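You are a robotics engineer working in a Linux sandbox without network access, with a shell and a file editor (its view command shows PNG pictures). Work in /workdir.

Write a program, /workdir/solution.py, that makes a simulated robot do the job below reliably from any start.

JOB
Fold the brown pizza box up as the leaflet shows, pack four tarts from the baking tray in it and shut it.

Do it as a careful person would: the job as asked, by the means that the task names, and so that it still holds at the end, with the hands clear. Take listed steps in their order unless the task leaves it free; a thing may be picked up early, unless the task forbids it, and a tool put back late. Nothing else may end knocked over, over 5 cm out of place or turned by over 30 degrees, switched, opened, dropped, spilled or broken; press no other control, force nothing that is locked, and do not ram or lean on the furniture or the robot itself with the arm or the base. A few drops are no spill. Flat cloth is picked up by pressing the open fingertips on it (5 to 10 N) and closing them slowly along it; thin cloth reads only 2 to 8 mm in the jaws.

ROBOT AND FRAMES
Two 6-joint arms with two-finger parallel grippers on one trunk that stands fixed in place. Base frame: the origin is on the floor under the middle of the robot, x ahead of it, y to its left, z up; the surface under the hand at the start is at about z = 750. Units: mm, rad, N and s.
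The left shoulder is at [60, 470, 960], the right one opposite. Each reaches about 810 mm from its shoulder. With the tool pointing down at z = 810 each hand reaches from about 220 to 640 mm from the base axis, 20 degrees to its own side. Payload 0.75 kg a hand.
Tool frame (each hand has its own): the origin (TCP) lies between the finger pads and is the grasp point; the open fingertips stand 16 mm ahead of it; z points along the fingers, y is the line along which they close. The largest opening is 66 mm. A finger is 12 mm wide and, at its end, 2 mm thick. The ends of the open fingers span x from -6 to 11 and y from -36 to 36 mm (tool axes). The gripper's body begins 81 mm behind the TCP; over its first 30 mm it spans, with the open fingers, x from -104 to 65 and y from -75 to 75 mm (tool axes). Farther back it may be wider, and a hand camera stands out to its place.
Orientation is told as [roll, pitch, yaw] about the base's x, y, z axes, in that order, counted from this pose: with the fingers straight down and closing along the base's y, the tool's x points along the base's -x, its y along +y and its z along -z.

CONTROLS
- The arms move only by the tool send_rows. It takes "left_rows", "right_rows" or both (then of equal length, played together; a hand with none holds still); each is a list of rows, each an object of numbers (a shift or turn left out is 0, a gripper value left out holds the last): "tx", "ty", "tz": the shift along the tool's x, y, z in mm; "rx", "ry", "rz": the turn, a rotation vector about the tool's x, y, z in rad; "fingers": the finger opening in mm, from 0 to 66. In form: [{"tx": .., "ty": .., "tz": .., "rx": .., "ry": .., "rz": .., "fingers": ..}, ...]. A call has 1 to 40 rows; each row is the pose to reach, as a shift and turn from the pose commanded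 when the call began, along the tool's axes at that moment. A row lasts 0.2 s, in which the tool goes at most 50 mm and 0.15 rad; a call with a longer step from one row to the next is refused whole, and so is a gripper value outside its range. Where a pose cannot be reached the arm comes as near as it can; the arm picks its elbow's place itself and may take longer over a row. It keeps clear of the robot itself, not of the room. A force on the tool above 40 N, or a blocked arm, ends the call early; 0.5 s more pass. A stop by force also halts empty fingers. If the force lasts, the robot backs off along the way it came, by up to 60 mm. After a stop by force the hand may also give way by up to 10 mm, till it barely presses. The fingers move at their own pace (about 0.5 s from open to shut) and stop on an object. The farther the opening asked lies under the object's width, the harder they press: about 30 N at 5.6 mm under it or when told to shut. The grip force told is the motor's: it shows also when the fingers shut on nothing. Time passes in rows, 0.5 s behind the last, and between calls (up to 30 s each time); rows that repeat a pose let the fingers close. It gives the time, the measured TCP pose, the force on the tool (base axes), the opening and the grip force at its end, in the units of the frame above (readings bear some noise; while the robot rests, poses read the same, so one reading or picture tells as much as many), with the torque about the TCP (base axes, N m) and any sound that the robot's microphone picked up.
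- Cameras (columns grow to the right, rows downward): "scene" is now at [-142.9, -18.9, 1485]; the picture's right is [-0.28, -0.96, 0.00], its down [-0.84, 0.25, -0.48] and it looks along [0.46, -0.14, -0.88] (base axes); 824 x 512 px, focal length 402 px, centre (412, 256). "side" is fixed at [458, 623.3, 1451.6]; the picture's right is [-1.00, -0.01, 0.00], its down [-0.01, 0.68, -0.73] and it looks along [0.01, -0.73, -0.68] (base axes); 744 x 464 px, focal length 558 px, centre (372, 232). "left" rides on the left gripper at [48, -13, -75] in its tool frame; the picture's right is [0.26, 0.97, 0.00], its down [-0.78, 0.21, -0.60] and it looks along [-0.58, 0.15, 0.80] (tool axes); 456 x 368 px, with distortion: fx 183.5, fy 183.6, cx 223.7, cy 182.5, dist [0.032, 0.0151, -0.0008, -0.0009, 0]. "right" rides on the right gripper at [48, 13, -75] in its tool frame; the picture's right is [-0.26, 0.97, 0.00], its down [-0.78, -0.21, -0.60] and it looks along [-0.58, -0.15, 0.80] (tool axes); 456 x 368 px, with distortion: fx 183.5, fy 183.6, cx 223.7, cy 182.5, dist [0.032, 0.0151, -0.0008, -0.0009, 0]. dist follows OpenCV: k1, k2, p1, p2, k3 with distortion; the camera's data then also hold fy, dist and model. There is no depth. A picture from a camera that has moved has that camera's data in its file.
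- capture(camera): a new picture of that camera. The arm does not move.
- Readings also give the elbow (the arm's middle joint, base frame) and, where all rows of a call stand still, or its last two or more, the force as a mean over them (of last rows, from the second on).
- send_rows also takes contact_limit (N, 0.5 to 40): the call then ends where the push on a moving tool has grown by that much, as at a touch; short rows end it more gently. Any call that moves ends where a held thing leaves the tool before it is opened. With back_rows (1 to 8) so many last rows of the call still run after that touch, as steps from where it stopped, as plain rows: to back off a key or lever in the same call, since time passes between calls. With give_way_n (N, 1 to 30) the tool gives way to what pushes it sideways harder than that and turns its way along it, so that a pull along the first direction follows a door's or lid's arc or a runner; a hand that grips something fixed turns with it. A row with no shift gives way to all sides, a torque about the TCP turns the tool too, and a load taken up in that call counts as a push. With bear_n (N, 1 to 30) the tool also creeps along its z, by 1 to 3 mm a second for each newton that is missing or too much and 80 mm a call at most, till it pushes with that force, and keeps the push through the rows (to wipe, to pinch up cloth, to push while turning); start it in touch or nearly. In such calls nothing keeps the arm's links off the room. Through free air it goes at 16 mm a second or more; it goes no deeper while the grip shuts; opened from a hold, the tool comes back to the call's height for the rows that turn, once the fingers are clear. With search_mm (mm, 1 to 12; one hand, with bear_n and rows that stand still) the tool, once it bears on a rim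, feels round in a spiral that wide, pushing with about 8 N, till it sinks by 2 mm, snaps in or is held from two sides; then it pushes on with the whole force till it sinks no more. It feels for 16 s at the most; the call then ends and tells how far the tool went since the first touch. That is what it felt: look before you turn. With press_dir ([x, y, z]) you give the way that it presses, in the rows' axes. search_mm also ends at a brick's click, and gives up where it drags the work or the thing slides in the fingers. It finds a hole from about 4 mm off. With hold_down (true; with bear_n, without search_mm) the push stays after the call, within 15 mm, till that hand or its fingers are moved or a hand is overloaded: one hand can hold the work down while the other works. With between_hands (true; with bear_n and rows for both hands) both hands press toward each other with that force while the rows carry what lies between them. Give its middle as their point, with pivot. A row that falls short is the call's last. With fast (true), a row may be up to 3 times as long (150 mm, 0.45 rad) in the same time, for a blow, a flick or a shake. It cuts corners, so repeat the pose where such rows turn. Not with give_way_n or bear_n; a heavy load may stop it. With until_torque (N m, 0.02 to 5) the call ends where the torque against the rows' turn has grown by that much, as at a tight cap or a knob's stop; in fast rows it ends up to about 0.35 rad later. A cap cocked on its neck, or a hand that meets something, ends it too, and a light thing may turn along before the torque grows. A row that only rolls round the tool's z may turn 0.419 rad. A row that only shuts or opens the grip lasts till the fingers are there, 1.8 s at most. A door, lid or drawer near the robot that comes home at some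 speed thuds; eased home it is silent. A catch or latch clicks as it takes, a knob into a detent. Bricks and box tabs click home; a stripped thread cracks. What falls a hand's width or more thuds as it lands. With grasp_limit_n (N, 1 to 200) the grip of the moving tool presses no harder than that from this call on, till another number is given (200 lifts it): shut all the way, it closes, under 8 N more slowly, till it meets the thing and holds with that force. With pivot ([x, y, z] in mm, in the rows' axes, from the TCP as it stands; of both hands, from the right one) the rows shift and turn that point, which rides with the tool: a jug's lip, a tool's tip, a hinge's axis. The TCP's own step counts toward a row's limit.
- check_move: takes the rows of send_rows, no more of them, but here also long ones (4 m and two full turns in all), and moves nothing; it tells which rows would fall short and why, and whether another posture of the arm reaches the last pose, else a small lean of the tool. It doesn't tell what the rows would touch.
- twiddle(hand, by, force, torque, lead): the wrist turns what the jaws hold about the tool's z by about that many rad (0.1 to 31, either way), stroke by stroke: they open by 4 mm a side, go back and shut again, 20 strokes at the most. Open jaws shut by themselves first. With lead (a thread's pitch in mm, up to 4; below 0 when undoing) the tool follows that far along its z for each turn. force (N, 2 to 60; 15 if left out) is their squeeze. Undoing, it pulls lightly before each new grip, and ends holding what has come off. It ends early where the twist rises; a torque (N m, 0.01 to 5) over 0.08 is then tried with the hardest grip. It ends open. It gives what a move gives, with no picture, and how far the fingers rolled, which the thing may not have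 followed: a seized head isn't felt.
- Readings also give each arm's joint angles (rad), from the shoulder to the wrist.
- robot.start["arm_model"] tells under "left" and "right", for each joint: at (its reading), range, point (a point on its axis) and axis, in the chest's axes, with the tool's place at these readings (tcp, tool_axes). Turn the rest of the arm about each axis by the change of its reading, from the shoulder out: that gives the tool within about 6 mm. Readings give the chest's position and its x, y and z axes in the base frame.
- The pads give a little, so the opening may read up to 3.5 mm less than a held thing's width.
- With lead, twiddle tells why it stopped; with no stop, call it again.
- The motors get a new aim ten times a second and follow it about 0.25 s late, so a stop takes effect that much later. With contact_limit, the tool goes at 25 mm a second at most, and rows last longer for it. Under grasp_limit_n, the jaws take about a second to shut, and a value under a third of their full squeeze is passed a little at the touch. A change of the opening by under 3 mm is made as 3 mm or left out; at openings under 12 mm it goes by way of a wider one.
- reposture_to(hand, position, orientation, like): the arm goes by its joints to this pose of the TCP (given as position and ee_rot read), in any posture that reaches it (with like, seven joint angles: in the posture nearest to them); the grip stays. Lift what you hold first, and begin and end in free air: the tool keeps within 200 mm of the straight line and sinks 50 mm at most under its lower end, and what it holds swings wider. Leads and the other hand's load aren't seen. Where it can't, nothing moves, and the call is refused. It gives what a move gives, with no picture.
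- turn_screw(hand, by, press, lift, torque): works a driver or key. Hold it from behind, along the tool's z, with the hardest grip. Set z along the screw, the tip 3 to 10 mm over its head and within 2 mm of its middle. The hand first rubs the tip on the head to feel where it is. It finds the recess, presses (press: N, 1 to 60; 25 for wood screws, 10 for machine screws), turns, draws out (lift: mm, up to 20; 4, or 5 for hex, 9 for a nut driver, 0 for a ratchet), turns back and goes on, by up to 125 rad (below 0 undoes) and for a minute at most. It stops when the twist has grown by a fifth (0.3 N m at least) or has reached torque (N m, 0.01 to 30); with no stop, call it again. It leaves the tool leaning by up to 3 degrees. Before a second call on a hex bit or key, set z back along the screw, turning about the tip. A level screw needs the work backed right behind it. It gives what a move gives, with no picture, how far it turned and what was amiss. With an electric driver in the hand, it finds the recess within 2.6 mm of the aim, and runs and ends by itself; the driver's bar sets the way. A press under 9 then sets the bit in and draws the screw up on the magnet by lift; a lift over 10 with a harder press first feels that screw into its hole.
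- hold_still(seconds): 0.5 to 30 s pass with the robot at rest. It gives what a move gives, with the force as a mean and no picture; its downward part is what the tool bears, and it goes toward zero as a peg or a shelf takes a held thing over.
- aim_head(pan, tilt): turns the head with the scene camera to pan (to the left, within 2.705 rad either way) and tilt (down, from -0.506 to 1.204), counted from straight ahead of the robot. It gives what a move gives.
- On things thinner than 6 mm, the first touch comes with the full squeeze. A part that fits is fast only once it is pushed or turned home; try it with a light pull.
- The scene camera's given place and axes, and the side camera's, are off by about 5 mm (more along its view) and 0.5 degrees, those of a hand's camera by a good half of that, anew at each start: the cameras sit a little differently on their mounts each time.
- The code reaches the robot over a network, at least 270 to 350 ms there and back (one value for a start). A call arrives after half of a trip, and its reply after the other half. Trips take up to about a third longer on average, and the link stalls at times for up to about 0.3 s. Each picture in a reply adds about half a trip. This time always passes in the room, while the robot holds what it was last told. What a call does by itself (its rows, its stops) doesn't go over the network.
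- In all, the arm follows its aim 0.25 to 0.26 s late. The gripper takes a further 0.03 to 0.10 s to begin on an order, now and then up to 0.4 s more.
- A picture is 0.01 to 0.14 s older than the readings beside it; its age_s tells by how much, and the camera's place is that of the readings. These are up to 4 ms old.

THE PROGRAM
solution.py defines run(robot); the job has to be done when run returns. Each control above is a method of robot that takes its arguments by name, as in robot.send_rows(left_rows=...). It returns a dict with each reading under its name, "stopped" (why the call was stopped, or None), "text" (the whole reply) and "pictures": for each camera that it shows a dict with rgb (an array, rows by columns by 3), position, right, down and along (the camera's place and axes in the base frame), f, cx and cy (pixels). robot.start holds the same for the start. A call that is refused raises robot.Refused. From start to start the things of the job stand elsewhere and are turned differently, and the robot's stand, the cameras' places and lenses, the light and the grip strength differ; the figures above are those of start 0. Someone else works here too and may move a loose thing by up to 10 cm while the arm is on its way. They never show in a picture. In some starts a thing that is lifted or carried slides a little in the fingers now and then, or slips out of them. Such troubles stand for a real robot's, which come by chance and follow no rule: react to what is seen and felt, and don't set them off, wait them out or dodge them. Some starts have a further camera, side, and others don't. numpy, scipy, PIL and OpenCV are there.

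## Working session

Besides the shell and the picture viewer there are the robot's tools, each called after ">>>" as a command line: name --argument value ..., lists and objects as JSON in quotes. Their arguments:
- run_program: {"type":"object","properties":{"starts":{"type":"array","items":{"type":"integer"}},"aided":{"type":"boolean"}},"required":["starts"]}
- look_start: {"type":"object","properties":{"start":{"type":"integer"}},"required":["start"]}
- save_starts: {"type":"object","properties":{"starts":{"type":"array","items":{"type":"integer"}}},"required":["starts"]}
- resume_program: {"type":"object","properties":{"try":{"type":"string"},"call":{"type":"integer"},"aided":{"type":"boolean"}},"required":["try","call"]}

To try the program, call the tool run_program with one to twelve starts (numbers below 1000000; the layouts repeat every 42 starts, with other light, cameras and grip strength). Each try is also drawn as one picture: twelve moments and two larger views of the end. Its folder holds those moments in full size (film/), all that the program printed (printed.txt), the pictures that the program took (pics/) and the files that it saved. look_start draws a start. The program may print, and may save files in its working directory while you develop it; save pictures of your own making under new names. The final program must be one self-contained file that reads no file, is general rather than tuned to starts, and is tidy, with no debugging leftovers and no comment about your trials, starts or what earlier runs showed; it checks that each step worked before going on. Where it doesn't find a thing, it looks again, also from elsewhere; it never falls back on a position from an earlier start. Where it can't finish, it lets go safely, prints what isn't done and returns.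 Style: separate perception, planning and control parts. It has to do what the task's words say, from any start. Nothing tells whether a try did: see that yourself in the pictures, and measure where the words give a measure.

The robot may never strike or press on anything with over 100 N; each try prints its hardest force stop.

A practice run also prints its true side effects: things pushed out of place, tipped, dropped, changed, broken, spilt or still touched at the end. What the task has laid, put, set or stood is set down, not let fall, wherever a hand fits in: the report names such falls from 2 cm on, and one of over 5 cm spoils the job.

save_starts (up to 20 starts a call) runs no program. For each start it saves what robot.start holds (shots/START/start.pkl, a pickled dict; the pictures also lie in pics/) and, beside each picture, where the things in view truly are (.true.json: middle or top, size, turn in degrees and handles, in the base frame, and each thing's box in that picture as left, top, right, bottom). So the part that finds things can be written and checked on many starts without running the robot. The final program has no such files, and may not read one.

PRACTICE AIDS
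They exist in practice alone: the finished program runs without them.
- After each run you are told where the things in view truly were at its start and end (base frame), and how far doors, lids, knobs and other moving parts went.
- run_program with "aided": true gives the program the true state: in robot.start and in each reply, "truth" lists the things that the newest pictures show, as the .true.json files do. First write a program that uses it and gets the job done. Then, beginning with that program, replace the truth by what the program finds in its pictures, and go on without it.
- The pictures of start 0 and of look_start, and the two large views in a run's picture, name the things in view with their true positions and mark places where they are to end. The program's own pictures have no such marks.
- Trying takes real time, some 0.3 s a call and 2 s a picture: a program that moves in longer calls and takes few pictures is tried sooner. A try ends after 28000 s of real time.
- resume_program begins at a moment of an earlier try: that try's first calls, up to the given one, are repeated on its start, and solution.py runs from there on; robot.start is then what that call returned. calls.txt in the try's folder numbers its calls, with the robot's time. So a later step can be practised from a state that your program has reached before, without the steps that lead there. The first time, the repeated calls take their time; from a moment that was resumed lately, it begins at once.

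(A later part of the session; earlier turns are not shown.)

```bash
cd /workdir && ls && wc -l src/*.py dev/*.py && cat src/d_plan.py
```

```text
__pycache__
dev
pics
runs
shots
solution.py
src
src_old
start0
v
   138 src/a_geom.py
    89 src/b_box.py
   380 src/c_see.py
   354 src/d_plan.py
   225 src/e_arm.py
   686 src/f_job.py
     1 dev/armmodel.py
    16 dev/build.py
    67 dev/dry.py
    47 dev/dry_old.py
    21 dev/e1.py
    15 dev/e2.py
    11 dev/e3.py
    21 dev/e4.py
    16 dev/e5.py
    18 dev/e6.py
    14 dev/e7.py
    12 dev/e8.py
    21 dev/e9.py
    11 dev/ed.py
   106 dev/harness.py
    92 dev/harness_old.py
    27 dev/kin.py
   149 dev/lib.py
     3 dev/model0.py
    18 dev/mont.py
     5 dev/mv.py
    41 dev/off.py
     9 dev/pk.py
    12 dev/summ.py
    11 dev/t.py
    16 dev/t1.py
    10 dev/t10.py
    13 dev/t11.py
    13 dev/t12.py
    10 dev/t13.py
     6 dev/t14.py
    13 dev/t15.py
    14 dev/t16.py
    11 dev/t17.py
    13 dev/t2.py
    17 dev/t20.py
    14 dev/t21.py
    23 dev/t22.py
    36 dev/t3.py
    13 dev/t4.py
     6 dev/t5.py
    24 dev/t6.py
    39 dev/t7.py
    27 dev/t8.py
    10 dev/t9.py
    35 dev/util.py
   161 dev/vis.py
    14 dev/x1.py
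   126 dev/x2.py
   126 dev/x2_lid_ok.py
    13 dev/x3.py
    31 dev/x4.py
  3470 total


# ==========================================================================
# Planning: places and steps, in the box frame unless said otherwise
# ==========================================================================

# A tip frame, the opening, the force to push with and how far along the tool's y that force acts.
Step = namedtuple('Step', 'tip fingers push lever', defaults=(None, np.zeros(3), 0.0))
PRESS, HOVER, OVER_LID = 14.0, 70.0, 280.0

PARKS = {'left': shift(300, 420, 980) @ turn(z=-15) @ DOWN, 'right': shift(280, -580, 1030) @ turn(z=-20) @ DOWN}
LOW_VIEW = shift(-20, -120, 140) @ turn(z=90) @ DOWN
HIGH_VIEW = shift(10, -115, OVER_LID) @ turn(z=-90) @ DOWN
PACKING_VIEW = shift(-10, 0, 150) @ turn(z=60) @ DOWN
SURVEYS = {
    'right': [shift(0, -130, 140) @ turn(z=90) @ DOWN,
              shift(-130, -150, 110) @ turn(x=30) @ DOWN,
              shift(-30, -40, 140) @ turn(z=-70) @ turn(x=30) @ DOWN,
              shift(-70, -60, 90) @ turn(z=90) @ turn(x=35) @ DOWN],
    'left': [shift(0, 150, 140) @ turn(x=-20) @ turn(z=-90) @ DOWN,
             shift(-70, 90, 130) @ turn(x=-25) @ DOWN,
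             shift(-30, 110, 110) @ turn(x=-35) @ turn(z=-50) @ DOWN]}


def downward(force):
    return np.array([0, 0, -force])


def above(tip, rises, fingers=None):
    return [Step(shift(z=rise) @ tip, fingers) for rise in rises]


def behind(tip, distances, fingers=None):
    return [Step(tip @ shift(z=-distance), fingers) for distance in distances]


def pressing(tip, forces):
    return [Step(tip, None, downward(force)) for force in forces]


def between(start, end, count):
    """Folds on the way from one set to another."""
    return [{**start, **{name: start.get(name, 0.0) * (1 - share) + angle * share for name, angle in end.items()}}
            for share in np.linspace(0, 1, count)]


def rest_after(angle):
    """Where a crease comes to rest after it was held at this angle."""
    return 0.64 * angle - 6.5


# ---- where the box is worked on (base frame) ----

def first_station(box, edge):
    """The nearest place where the flat blank's near side lies on the table and within reach."""
    x = np.clip(box[0, 3], max(edge + 160, 420), max(edge + 160, 500))
    y = np.clip(box[1, 3], -420, math.sqrt(max(450 ** 2 - (x - 60) ** 2, 140 ** 2)) - 470)
    return shift(x, y, TABLE) @ turn(z=heading(box))


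def folding_station(edge, tarts):
    return shift(max(edge + 150, 420), min(-290, min(tart[1] for tart in tarts) - 280), TABLE)


def shared_station(edge, tarts):
    """A place that both hands reach, clear of the tarts."""
    x = np.clip(edge + 100, 365, 402)
    return shift(x, np.clip(min(tart[1] for tart in tarts) - 210, -213 - 0.75 * (402 - x), -205), TABLE)


# ---- the walls ----

def crease_frame(name):
    """A panel's crease in the flat blank's coordinates, with y toward the panel."""
    panel = PANELS[name]
    return shift(*panel.crease) @ turn(z=math.degrees(math.atan2(panel.axis[1], panel.axis[0])))


DRAG_GRIP = shift(-30, -20, CARD) @ turn(z=90) @ DOWN
CARRY_GRIP = crease_frame('near side') @ shift(z=CARD / 2) @ turn(x=-5) @ shift(z=WALL - 16) @ DOWN

# What is folded by pinching: its hinges, crease and length, the least angle to rest at and the angle to bend it to.
Flap = namedtuple('Flap', 'hinges crease length least goal')
FLAPS = {
    'near side': Flap(['near side'], crease_frame('near side'), WALL, 78, 148),
    'far side': Flap(['far side'], crease_frame('far side'), WALL, 78, 148),
    'inner wall': Flap(['top', 'inner'], shift(0, 143), 48.5, 90, 176),
    'front wall': Flap(['front'], crease_frame('front'), 54.5, 27, 85),
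}

# The hand's yaw on each ear before it is folded, which leaves the wrist room to twist it.
EARS = {'far back ear': 90, 'near back ear': -90, 'near front ear': 90, 'far front ear': -90}


def ear_grip(name, folds, radius=30.0, depth=15.0):
    """The tip frame that holds an ear by its faces from above."""
    side = PANELS[name].parent
    x, y = PANELS[side].crease[0], PANELS[name].crease[1]
    upright = shift(x, y + math.copysign(radius, y), WALL - depth) @ turn(z=EARS[name]) @ DOWN
    return panel_frames(folds)[name] @ inv(panel_frames({side: 90})[name]) @ upright


class Pinch:
    """Steps for folding a flap whose parent panel lies on the table: the inner fingertip presses on
    the parent, inset from the crease, while the outer one works the flap.  The crease frame lies
    on the table with y toward the flap."""
    GAP, SQUEEZE = 6.0, 7.0

    def __init__(self, crease, length, flipped, angle):
        self.crease, self.length, self.angle = crease, length, angle
        self.reach = length * cos(min(angle, 90)) + CARD / 2 * sin(angle)
        self.inset = min(length + 6, OPEN - self.reach - self.GAP)
        self.flip = turn(z=180 * flipped)
        self.sign = -1 if flipped else 1
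        self.reached, self.way_back = angle, []

    def step(self, roll, width, press=PRESS, rise=0.0):
        tilt = width * sin(roll) + CARD
        anchor = shift(0, -self.inset, CARD - min(tilt, 0) + 3.2 * sin(max(roll, 0)) + rise)
        tip = self.crease @ anchor @ turn(x=roll) @ shift(0, width / 2) @ DOWN @ self.flip
        return Step(tip, width, downward(press), -self.sign * width / 2 * np.clip(tilt, -1, 1))

    def above(self, height):
        return self.step(0, OPEN, 0, height).tip

    def rolls(self):
        return [self.step(roll, 50).tip for roll in range(0, 49, 4)]

    def near(self, roll):
        return [self.step(roll, OPEN, 0, rise) for rise in (40, 18, 9, 7)]

    def land(self, roll):
        return [self.step(roll, OPEN, 0, rise) for rise in (4, 2, 0.5)] + [self.step(roll, OPEN, press) for press in (5, 10, PRESS)]

    def nip(self):
        return self.reach + self.inset - self.SQUEEZE

    def anchor(self, tip, width):
        """Takes over where the fingers, at this tip frame and opening, have nipped the flap's edge."""
        inner = apply(inv(self.crease) @ tip, (0, -self.sign * width / 2, 0))[1]
        self.inset = max(width - self.reach + 0.095 * self.length * sin(self.angle), 4)
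        self.crease = self.crease @ shift(y=inner + self.inset)

    def fold(self, roll, goal):
        """The nipped edge sticks on the outer finger while the hand rolls about the inner tip.  Once the
        flap is steep enough to slide on the finger, the outer tip sweeps it round the crease."""
        depth, sweeps = self.length * sin(self.angle), goal > 115

        def stuck(now):
            rise = min(depth + self.inset * sin(now), self.length)
            width = math.sqrt(self.length ** 2 - rise ** 2) + self.inset * cos(now) - 0.095 * depth
            return width, now + math.degrees(math.asin(rise / self.length))

        end = next((now for now in np.arange(roll + 2, 46) if stuck(now)[1] > (now + 55 if sweeps else goal)), 46)
        rolls = np.linspace(roll + 2, end, int((end - roll) / 4.5) + 2)
        steps = [self.step(now, stuck(now)[0]) for now in rolls]
        if self.angle < 40:
            steps = [step._replace(fingers=max(stuck(end)[0] - self.SQUEEZE, 0)) for step in steps]
        last, self.reached = (end, stuck(end)[0]), stuck(end)[1]
        if end == 46 or not sweeps:
            self.way_back = np.linspace(last, (min(end, 20), OPEN), 6)[1:]
            return steps
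        radius = min(0.6 * self.length, 0.62 * self.inset)

        def on_arc(at):
            x, z = self.inset + radius * cos(at) + CARD / 2 * sin(at), radius * sin(at) - CARD * cos(at)
            return math.degrees(math.atan2(z, x)), math.hypot(x, z)

        path = list(np.linspace(last, on_arc(115), 7)[1:]) + [on_arc(at) for at in np.linspace(115, goal, 6)[1:]]
        self.reached, self.way_back = goal, [on_arc(at) for at in np.linspace(goal, 100, 5)[1:]]
        return steps + [self.step(*place) for place in path]

    def release(self):
        """The hand rolls back before it lifts, as a steeply rolled fingertip may have dug into the card."""
        roll, width = self.way_back[-1]
        steps = [self.step(*place, PRESS / 2) for place in self.way_back]
        steps += [self.step(roll, width, 0, rise)._replace(fingers=None) for rise in (2, 8, 15)]
        for share in np.linspace(0, 1, 5)[1:]:
            steps.append(self.step(roll * (1 - 0.4 * share), width + (OPEN - width) * share, 0, 16 + 8 * share))
        return steps + [self.step(0.45 * roll, OPEN, 0, 45), self.step(0.3 * roll, OPEN, 0, 70)]


class RollOver:
    """The left hand's steps for rolling the inner wall over the ears while the box is held down.  The hand leans
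    outward: its lower fingertip pushes the front wall upright, then the upper one presses the inner wall round."""
    UPRIGHT, OUTER, INNER, TORQUE, PLACE = 88.0, 35.0, 26.0, 110.0, -58.0

    def __init__(self, folds):
        self.folds = folds

    def hand(self, lower_tip, width, lean, back=0.0):
        return shift(*lower_tip) @ turn(x=-lean) @ shift(self.PLACE, -width / 2, back) @ DOWN

    def wall_push(self, angle, torque=0.0, gap=0.0, back=0.0):
        wall = panel_frames({'front': angle})['front']
        lean = np.interp(angle, (40, self.UPRIGHT), (45, 32))
        tip = self.hand(apply(wall, (0, 91.5 + self.OUTER, 0)) + (0, gap, 0), OPEN, lean, back)
        return Step(tip, OPEN, wall[:3, 2] * torque / self.OUTER, OPEN / 2)

    def approach(self):
        return [self.wall_push(self.folds['front'], 0, 22, back) for back in (75, 40, 15, 0, 0)]

    def raise_wall(self):
        start = self.folds['front']
        return [self.wall_push(start, 0, 10)] + [self.wall_push(angle, min(3.5 * (angle - start), self.TORQUE))
                                                 for angle in np.linspace(start, self.UPRIGHT, 12)]

    def wall_turn(self, share, clear=0.0):
        folds = {name: self.folds[name] + share * (90 - self.folds[name]) for name in ('top', 'inner')}
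        wall = panel_frames({'front': self.UPRIGHT, **folds})['inner']
        upper = apply(wall, (0, 146.4 + self.INNER, 0))
        lean, span = 32, 94 - upper[1]
        lower = upper + (0, span, -span * sin(lean) / cos(lean))
        push = np.array([0, np.interp(share, (0, 0.7), (-3, 0)), np.interp(share, (0, 0.3, 0.8, 1), (0, -6, -6, -3))])
        width = span / cos(lean) + clear
        return Step(self.hand(lower, width, lean), width, push)

    def turn_over(self):
        return ([self.wall_turn(0, clear) for clear in (20, 15, 10, 5)]
                + [self.wall_turn(share) for share in np.linspace(0, 0.55, 10)])

    @staticmethod
    def release(tip):
        return [Step(tip @ shift(z=-back), width) for width, back in ((30, 0), (36, 10), (42, 30), (55, 60), (OPEN, 90))]


PIN = shift(0, -45, CARD) @ turn(x=15) @ turn(z=90) @ DOWN
RIDGE = shift(-55, 75, 49) @ turn(x=-40) @ DOWN
WALLS_LOCKED = {'front': 90, 'top': 82, 'inner': 98, 'near side': 89, 'far side': 89,
                'near front ear': 90, 'far front ear': 90}


def astride(width, height, gap=0.0):
    """The right hand astride the front wall, with the outer fingertip this gap outside it."""
    return Step(shift(56, 93 + gap - width / 2, height) @ turn(y=13) @ DOWN, width)


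# ---- the lid ----

FRONT_GRIP = shift(45, 88.5, 28) @ DOWN
SIDE_GRIP = shift(-86.5, 33, 30) @ turn(x=-45) @ turn(z=-90) @ DOWN
LID_BENT, LID_STANDING, LID_LAID_BACK = {'back': 52, 'lid': 74}, {'back': 46, 'lid': 40}, {'back': 42, 'lid': 25}

# Twists of a panel on the lid, best first: where along its crease the hand holds it,
# the hand's lean along that crease and the angle to bend it to.
Twist = namedtuple('Twist', 'name place lean goal')
TWISTS = {'far wing': [Twist('far wing', -281, 57, 154), Twist('far wing', -279, 74, 120)],
          'near wing': [Twist('near wing', -283, -62, 154)],
          'flap': [Twist('flap', 0, 0, 100)]}
LEAST_REST = {'far wing': 80, 'near wing': 80, 'flap': 40}


def tipping(angles):
    """Steps that tip the box backward by its front wall, so that the back wall bends against the table."""
    hinge = shift(0, -91.5, CARD / 2)
    return [Step(hinge @ turn(x=angle) @ inv(hinge) @ FRONT_GRIP, None, downward(min(5, angle / 5))) for angle in angles]


def tab_grip(how, flipped, folds, radius=27.0):
    """The tip frame that holds a wing or the flap by its faces, this far from its crease."""
    crease = panel_frames(folds)['lid'] @ shift(0, how.place) @ crease_frame(how.name) @ shift(z=CARD / 2)
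    return (crease @ turn(x=folds.get(how.name, 0.0) - 90) @ shift(z=radius) @ turn(y=how.lean)
            @ DOWN @ turn(z=180 * flipped))


def twisting(how, flipped, folds):
    """Tip frames that bend a wing or the flap, and those that bring it back to where it rests."""
    bent = {how.name: how.goal} | (LID_LAID_BACK if how.name == 'flap' else {})
    rested = between(folds, bent, 11)[1] | {how.name: rest_after(how.goal)}
    return [[tab_grip(how, flipped, each) for each in way]
            for way in (between(folds, bent, 24), between(folds | bent, rested, 10))]


# ---- shutting ----

SHUT = {'back': 89, 'lid': 93, 'flap': 87}
HALF_SHUT = {'back': 90, 'lid': 68}
SHUTTING_X = -20.0


def on_lid(flipped, back, lid, lean, gap):
    """The tip frame with one fingertip on the lid, 55 mm from its crease, and the other behind the back wall."""
    spot = apply(panel_frames({'back': back, 'lid': lid})['lid'], (SHUTTING_X, -194.5, 0))
    return shift(*spot) @ shift(0, -gap) @ turn(x=lean) @ shift(0, -OPEN / 2 - 1) @ turn(z=180 * flipped) @ DOWN


def lowering(flipped, folds):
    """Steps that bring the back wall upright and the lid down till its flap hangs before the front wall."""
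    start = folds['back'], folds['lid']
    way = np.array([(*start, 50, 25), (*start, 50, 0), (max(start[0], 65), max(start[1], 55), 45, -2),
                    (85, max(start[1], 62), 40, -3), (90, 68, 37, -3)])
    return [Step(on_lid(flipped, *(a + share * (b - a))), None, np.array([0, 1.5, -leg]) * (leg > 0))
            for leg, (a, b) in enumerate(zip(way, way[1:])) for share in np.linspace(0, 1, 6)[1:]]


def lid_press(flipped, angle, force):
    return [Step(on_lid(flipped, 90, angle, 37 - (angle - 68) * 0.85, -3), None, np.array([0, 1.5, -force]))] * 3


def horn(y, z, push=0.0):
    """The left hand's shut fingers as a slope that guides the flap in behind the front wall."""
    return Step(shift(SHUTTING_X, y + 2, z) @ turn(x=-38) @ DOWN, 0.0, np.array([0, -push, 0]))


def guiding(height):
    """Steps that push the flap's edge, which hangs at this height, in over the front wall."""
    way = [(104, height, 0), (96, height - 2, 1), (90, height - 5, 2), (90, height - 5, 2), (83, height - 8, 3),
           (77, height - 11, 3), (77, height - 11, 3), (75, 64, 3), (75, 59, 3), (75, 55, 3), (75, 55, 3)]
    return [horn(*place) for place in way]


# ---- the tarts ----

TART_PLACES = [(-31, -25), (31, -25), (31, 36), (-31, 36)]
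TART_IN_BOX = CARD + TART_HEIGHT
TART_CARRIED, TART_OVER_WALL = TART_HEIGHT + 32, TART_HEIGHT + 60


def tart_grip(middle, yaw, lean=0.0):
    """The tip frame that holds a tart by its rim, given the middle of its top."""
    return shift(*middle) @ turn(z=yaw) @ turn(y=-lean) @ DOWN @ shift(z=14)


def in_box(box, tart):
    return np.abs(apply(inv(box), tart)[:2]).max() < 80


def beside_box(box, tart):
    x, y, _ = apply(inv(box), tart)
    return y > 105 or (y > -60 and abs(x) > 105)


def free_place(packed):
    """The next place in the box, given the places of the tarts that are in it."""
    def gap(place):
        return min([np.linalg.norm(tart[:2] - place) for tart in packed], default=np.inf)

    spare = [(x, y) for y in range(-35, 46, 5) for x in range(-45, 46, 5)]
    return next((place for place in TART_PLACES if gap(place) > 2 * TART_RADIUS + 2), None) or max(spare, key=gap)


def handover_places(box, edge, tray_places, tarts):
    """Where a tart can be put down for the other hand (base frame): free places on the tray, then on the table."""
    table = [np.array([x, y, TABLE + TART_HEIGHT]) for x in np.arange(edge + 35, 560, 10) for y in range(-110, 140, 10)]
    table = [place for place in table if all(np.linalg.norm(place - other) > 100 for other in tray_places)]
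    table.sort(key=lambda place: np.linalg.norm(place[:2] - (380, -20)))
    return [place for place in tray_places + table
            if apply(inv(box), place)[1] > 148 and all(np.linalg.norm(place - tart) > 70 for tart in tarts)]


def straight(a, b, fingers=None, pace=18.0):
    change = untwist(inv(a) @ b)
    count = int(max(np.linalg.norm(change[:3]) / pace, np.linalg.norm(change[3:]) / 6)) + 1
    return [Step(blend(a, b, share), fingers) for share in np.arange(1, count + 1) / count]
```

```bash
cd /workdir && cat src/a_geom.py src/b_box.py
```

```text
"""Folds a pizza box from its blank, packs four tarts in it and shuts it.

Lengths are in mm and angles in degrees, except joint angles, which are in rad.
The box frame lies on the table under the middle of the box's floor, with y
toward the roll-over front wall and x toward the side far from the robot.
The tip frame has the tool's axes and lies midway between the fingertips.
"""
import math
from collections import namedtuple

import cv2
import numpy as np
from scipy.linalg import block_diag
from scipy.spatial.transform import Rotation


# ==========================================================================
# Geometry
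# ==========================================================================

def sin(degrees):
    return math.sin(math.radians(degrees))


def cos(degrees):
    return math.cos(math.radians(degrees))


def pose(rotation, position):
    frame = np.eye(4)
    frame[:3, :3] = rotation
    frame[:3, 3] = position
    return frame


def shift(x=0.0, y=0.0, z=0.0):
    return pose(np.eye(3), (x, y, z))


def twist(six):
    """The frame with this shift and rotation vector."""
    return pose(Rotation.from_rotvec(np.radians(six[3:6])).as_matrix(), six[:3])


def untwist(frame):
    return np.r_[frame[:3, 3], np.degrees(Rotation.from_matrix(frame[:3, :3]).as_rotvec())]


def turn(x=0.0, y=0.0, z=0.0):
    return twist([0, 0, 0, x, y, z])


def inv(frame):
    return pose(frame[:3, :3].T, -frame[:3, :3].T @ frame[:3, 3])


def apply(frame, points):
    return np.asarray(points, float) @ frame[:3, :3].T + frame[:3, 3]


def blend(a, b, share):
    return a @ twist(untwist(inv(a) @ b) * share)


def heading(frame):
    return math.degrees(math.atan2(frame[1, 0], frame[0, 0]))


def square_up(columns):
    """The rotation nearest to three measured axes."""
    u, _, v = np.linalg.svd(np.array(columns, float).T)
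    return u @ v


def unit(vectors):
    return vectors / (np.linalg.norm(vectors, axis=-1, keepdims=True) + 1e-9)


def slopes(function, at, step=0.02):
    """The Jacobian of a function, by differences."""
    middle = function(at)
    return np.array([(function(at + step * e) - middle) / step for e in np.eye(len(at))]).T


def inside(polygon, points):
    a = np.asarray(polygon, float)
    b = np.roll(a, -1, 0)
    x, y = points[:, :1], points[:, 1:2]
    with np.errstate(all='ignore'):
        crossing = a[:, 0] + (y - a[:, 1]) * (b[:, 0] - a[:, 0]) / (b[:, 1] - a[:, 1])
        return (((a[:, 1] > y) != (b[:, 1] > y)) & (x < crossing)).sum(1) % 2 == 1


DOWN = turn(y=180)
TIP = shift(3.7, 0, 16)
OPEN = 66.0
TABLE = 750.0


class Chain:
    """One arm's six joints, from the robot's own arm model."""
    USED = [0, 1, 3, 4, 5, 6]

    def __init__(self, model, chest):
        self.zero = np.array(model['at'])[self.USED]
        self.limits = np.array(model['range'])[self.USED]
        self.points = np.array(model['point'])[self.USED] + chest
        self.axes = unit(np.array(model['axis'])[self.USED])
        self.tool = pose(square_up(model['tool_axes']), np.array(model['tcp']) + chest)
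        self.shoulder = self.points[1]

    def forward(self, joints):
        """The tool's frame and its Jacobian."""
        frame, axes, points = np.eye(4), [], []
        turns = Rotation.from_rotvec(self.axes * (joints - self.zero)[:, None]).as_matrix()
        for axis, point, rotation in zip(self.axes, self.points, turns):
            axes.append(frame[:3, :3] @ axis)
            points.append(frame[:3, :3] @ point + frame[:3, 3])
            frame = frame @ pose(rotation, point - rotation @ point)
        frame = frame @ self.tool
        return frame, np.vstack([np.cross(axes, frame[:3, 3] - points).T, np.transpose(axes)])

    def frame(self, joints):
        return self.forward(joints)[0]

    def solve(self, target, joints):
        """The joints nearest to the given ones that reach the target, and what they miss it by."""
        weights = np.array([1, 1, 1, 200, 200, 200.0])
        for _ in range(60):
            frame, jacobian = self.forward(joints)
            rotation = Rotation.from_matrix(target[:3, :3] @ frame[:3, :3].T).as_rotvec()
            error = np.r_[target[:3, 3] - frame[:3, 3], rotation] * weights
            if np.abs(error).max() < 0.02:
                break
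            jacobian = jacobian * weights[:, None]
            step = np.linalg.solve(jacobian.T @ jacobian + 9 * np.eye(6), jacobian.T @ error)
            joints = joints + step / max(1, np.abs(step).max() / 0.3)
        return joints, np.abs(error).max()


# ==========================================================================
# The box: panels of the flat blank, each hinged to its parent
# ==========================================================================

CARD = 2.8
WALL = 48.0
SIDES = {'near': -1, 'far': 1}
Panel = namedtuple('Panel', 'parent crease axis outline')


def mirrored(outline):
    return [(-x, y) for x, y in outline[::-1]]


def blank_panels():
    def across(parent, crease, way, half):
        return Panel(parent, (0, crease), (way, 0), half + mirrored(half))

    panels = {
        'floor': across(None, 0, 1, [(86.5, -91.5), (86.5, 91.5)]),
        'front': across('floor', 91.5, 1, [(86.5, 91.5), (86.5, 139.5)]),
        'top': across('front', 139.5, 1, [(82.5, 139.5), (82.5, 146.4)]),
        'inner': across('top', 146.4, 1, [(82.5, 146.4), (82.5, 191.5), (64, 191.5),
                                          (62, 194), (31, 194), (29, 191.5)]),
        'back': across('floor', -91.5, -1, [(86.5, -139.5), (86.5, -91.5)]),
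        'lid': across('back', -139.5, -1, [(82, -312), (82, -139.5)]),
        'flap': across('lid', -312, -1, [(66, -350), (77, -312)]),
    }
    for name, sign in SIDES.items():
        place = list if sign > 0 else mirrored
        side = name + ' side'
        panels[side] = Panel('floor', (86.5 * sign, 0), (0, -sign), place(
            [(86.5, -88), (134.5, -88), (134.5, 88), (86.5, 88)]))
        panels[name + ' front ear'] = Panel(side, (0, 88), (1, 0), place(
            [(89.5, 88), (133, 88), (133, 128), (120, 146.5), (89.5, 146.5)]))
        panels[name + ' back ear'] = Panel(side, (0, -88), (-1, 0), place(
            [(89.5, -142), (120, -142), (133, -124), (133, -88), (89.5, -88)]))
        panels[name + ' wing'] = Panel('lid', (82 * sign, 0), (0, -sign), place(
            [(82, -303), (121, -291), (121, -187), (109, -168), (95, -153), (82, -147)]))
    return panels


PANELS = blank_panels()
SLOTS = [[(x - 18, 82), (x - 18, 87), (x + 18, 87), (x + 18, 82)] for x in (47, -47)]


def panel_frames(folds):
    """For each panel, the map from the flat blank's coordinates to the box frame."""
    frames = {None: np.eye(4)}
    for name, panel in PANELS.items():
        hinge = np.array([*panel.crease, CARD / 2])
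        rotation = turn(*np.multiply(panel.axis, folds.get(name, 0.0)))[:3, :3]
        frames[name] = frames[panel.parent] @ pose(rotation, hinge - rotation @ hinge)
    del frames[None]
    return frames


def edge_samples(gap=5.0):
    """Rows of panel number, place and direction along all edges of the blank."""
    rows = []
    for number, (name, panel) in enumerate(PANELS.items()):
        for outline in [panel.outline] + (SLOTS if name == 'floor' else []):
            corners = np.array(outline, float)
            for a, b in zip(corners, np.roll(corners, -1, 0)):
                count = int(np.linalg.norm(b - a) / gap + 0.1)
                rows += [(number, *(a + (i + 0.5) / count * (b - a)), *unit(b - a)) for i in range(count)]
    return np.array(rows)


EDGES = edge_samples()


def ray_hits(frames, eye, points):
    """Per panel and point, where the ray through the point meets the panel: 1 at the point, inf if never."""
    hits = np.full((len(PANELS), len(points)), np.inf)
    for number, (name, panel) in enumerate(PANELS.items()):
        back = inv(frames[name])
        start = apply(back, eye)
        way = apply(back, points) - start
        with np.errstate(all='ignore'):
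            share = (CARD / 2 - start[2]) / way[:, 2]
            spot = start + share[:, None] * way
        met = (share > 0) & inside(panel.outline, spot)
        for slot in SLOTS if name == 'floor' else []:
            met &= ~inside(slot, spot)
        hits[number, met] = share[met]
    return hits
```

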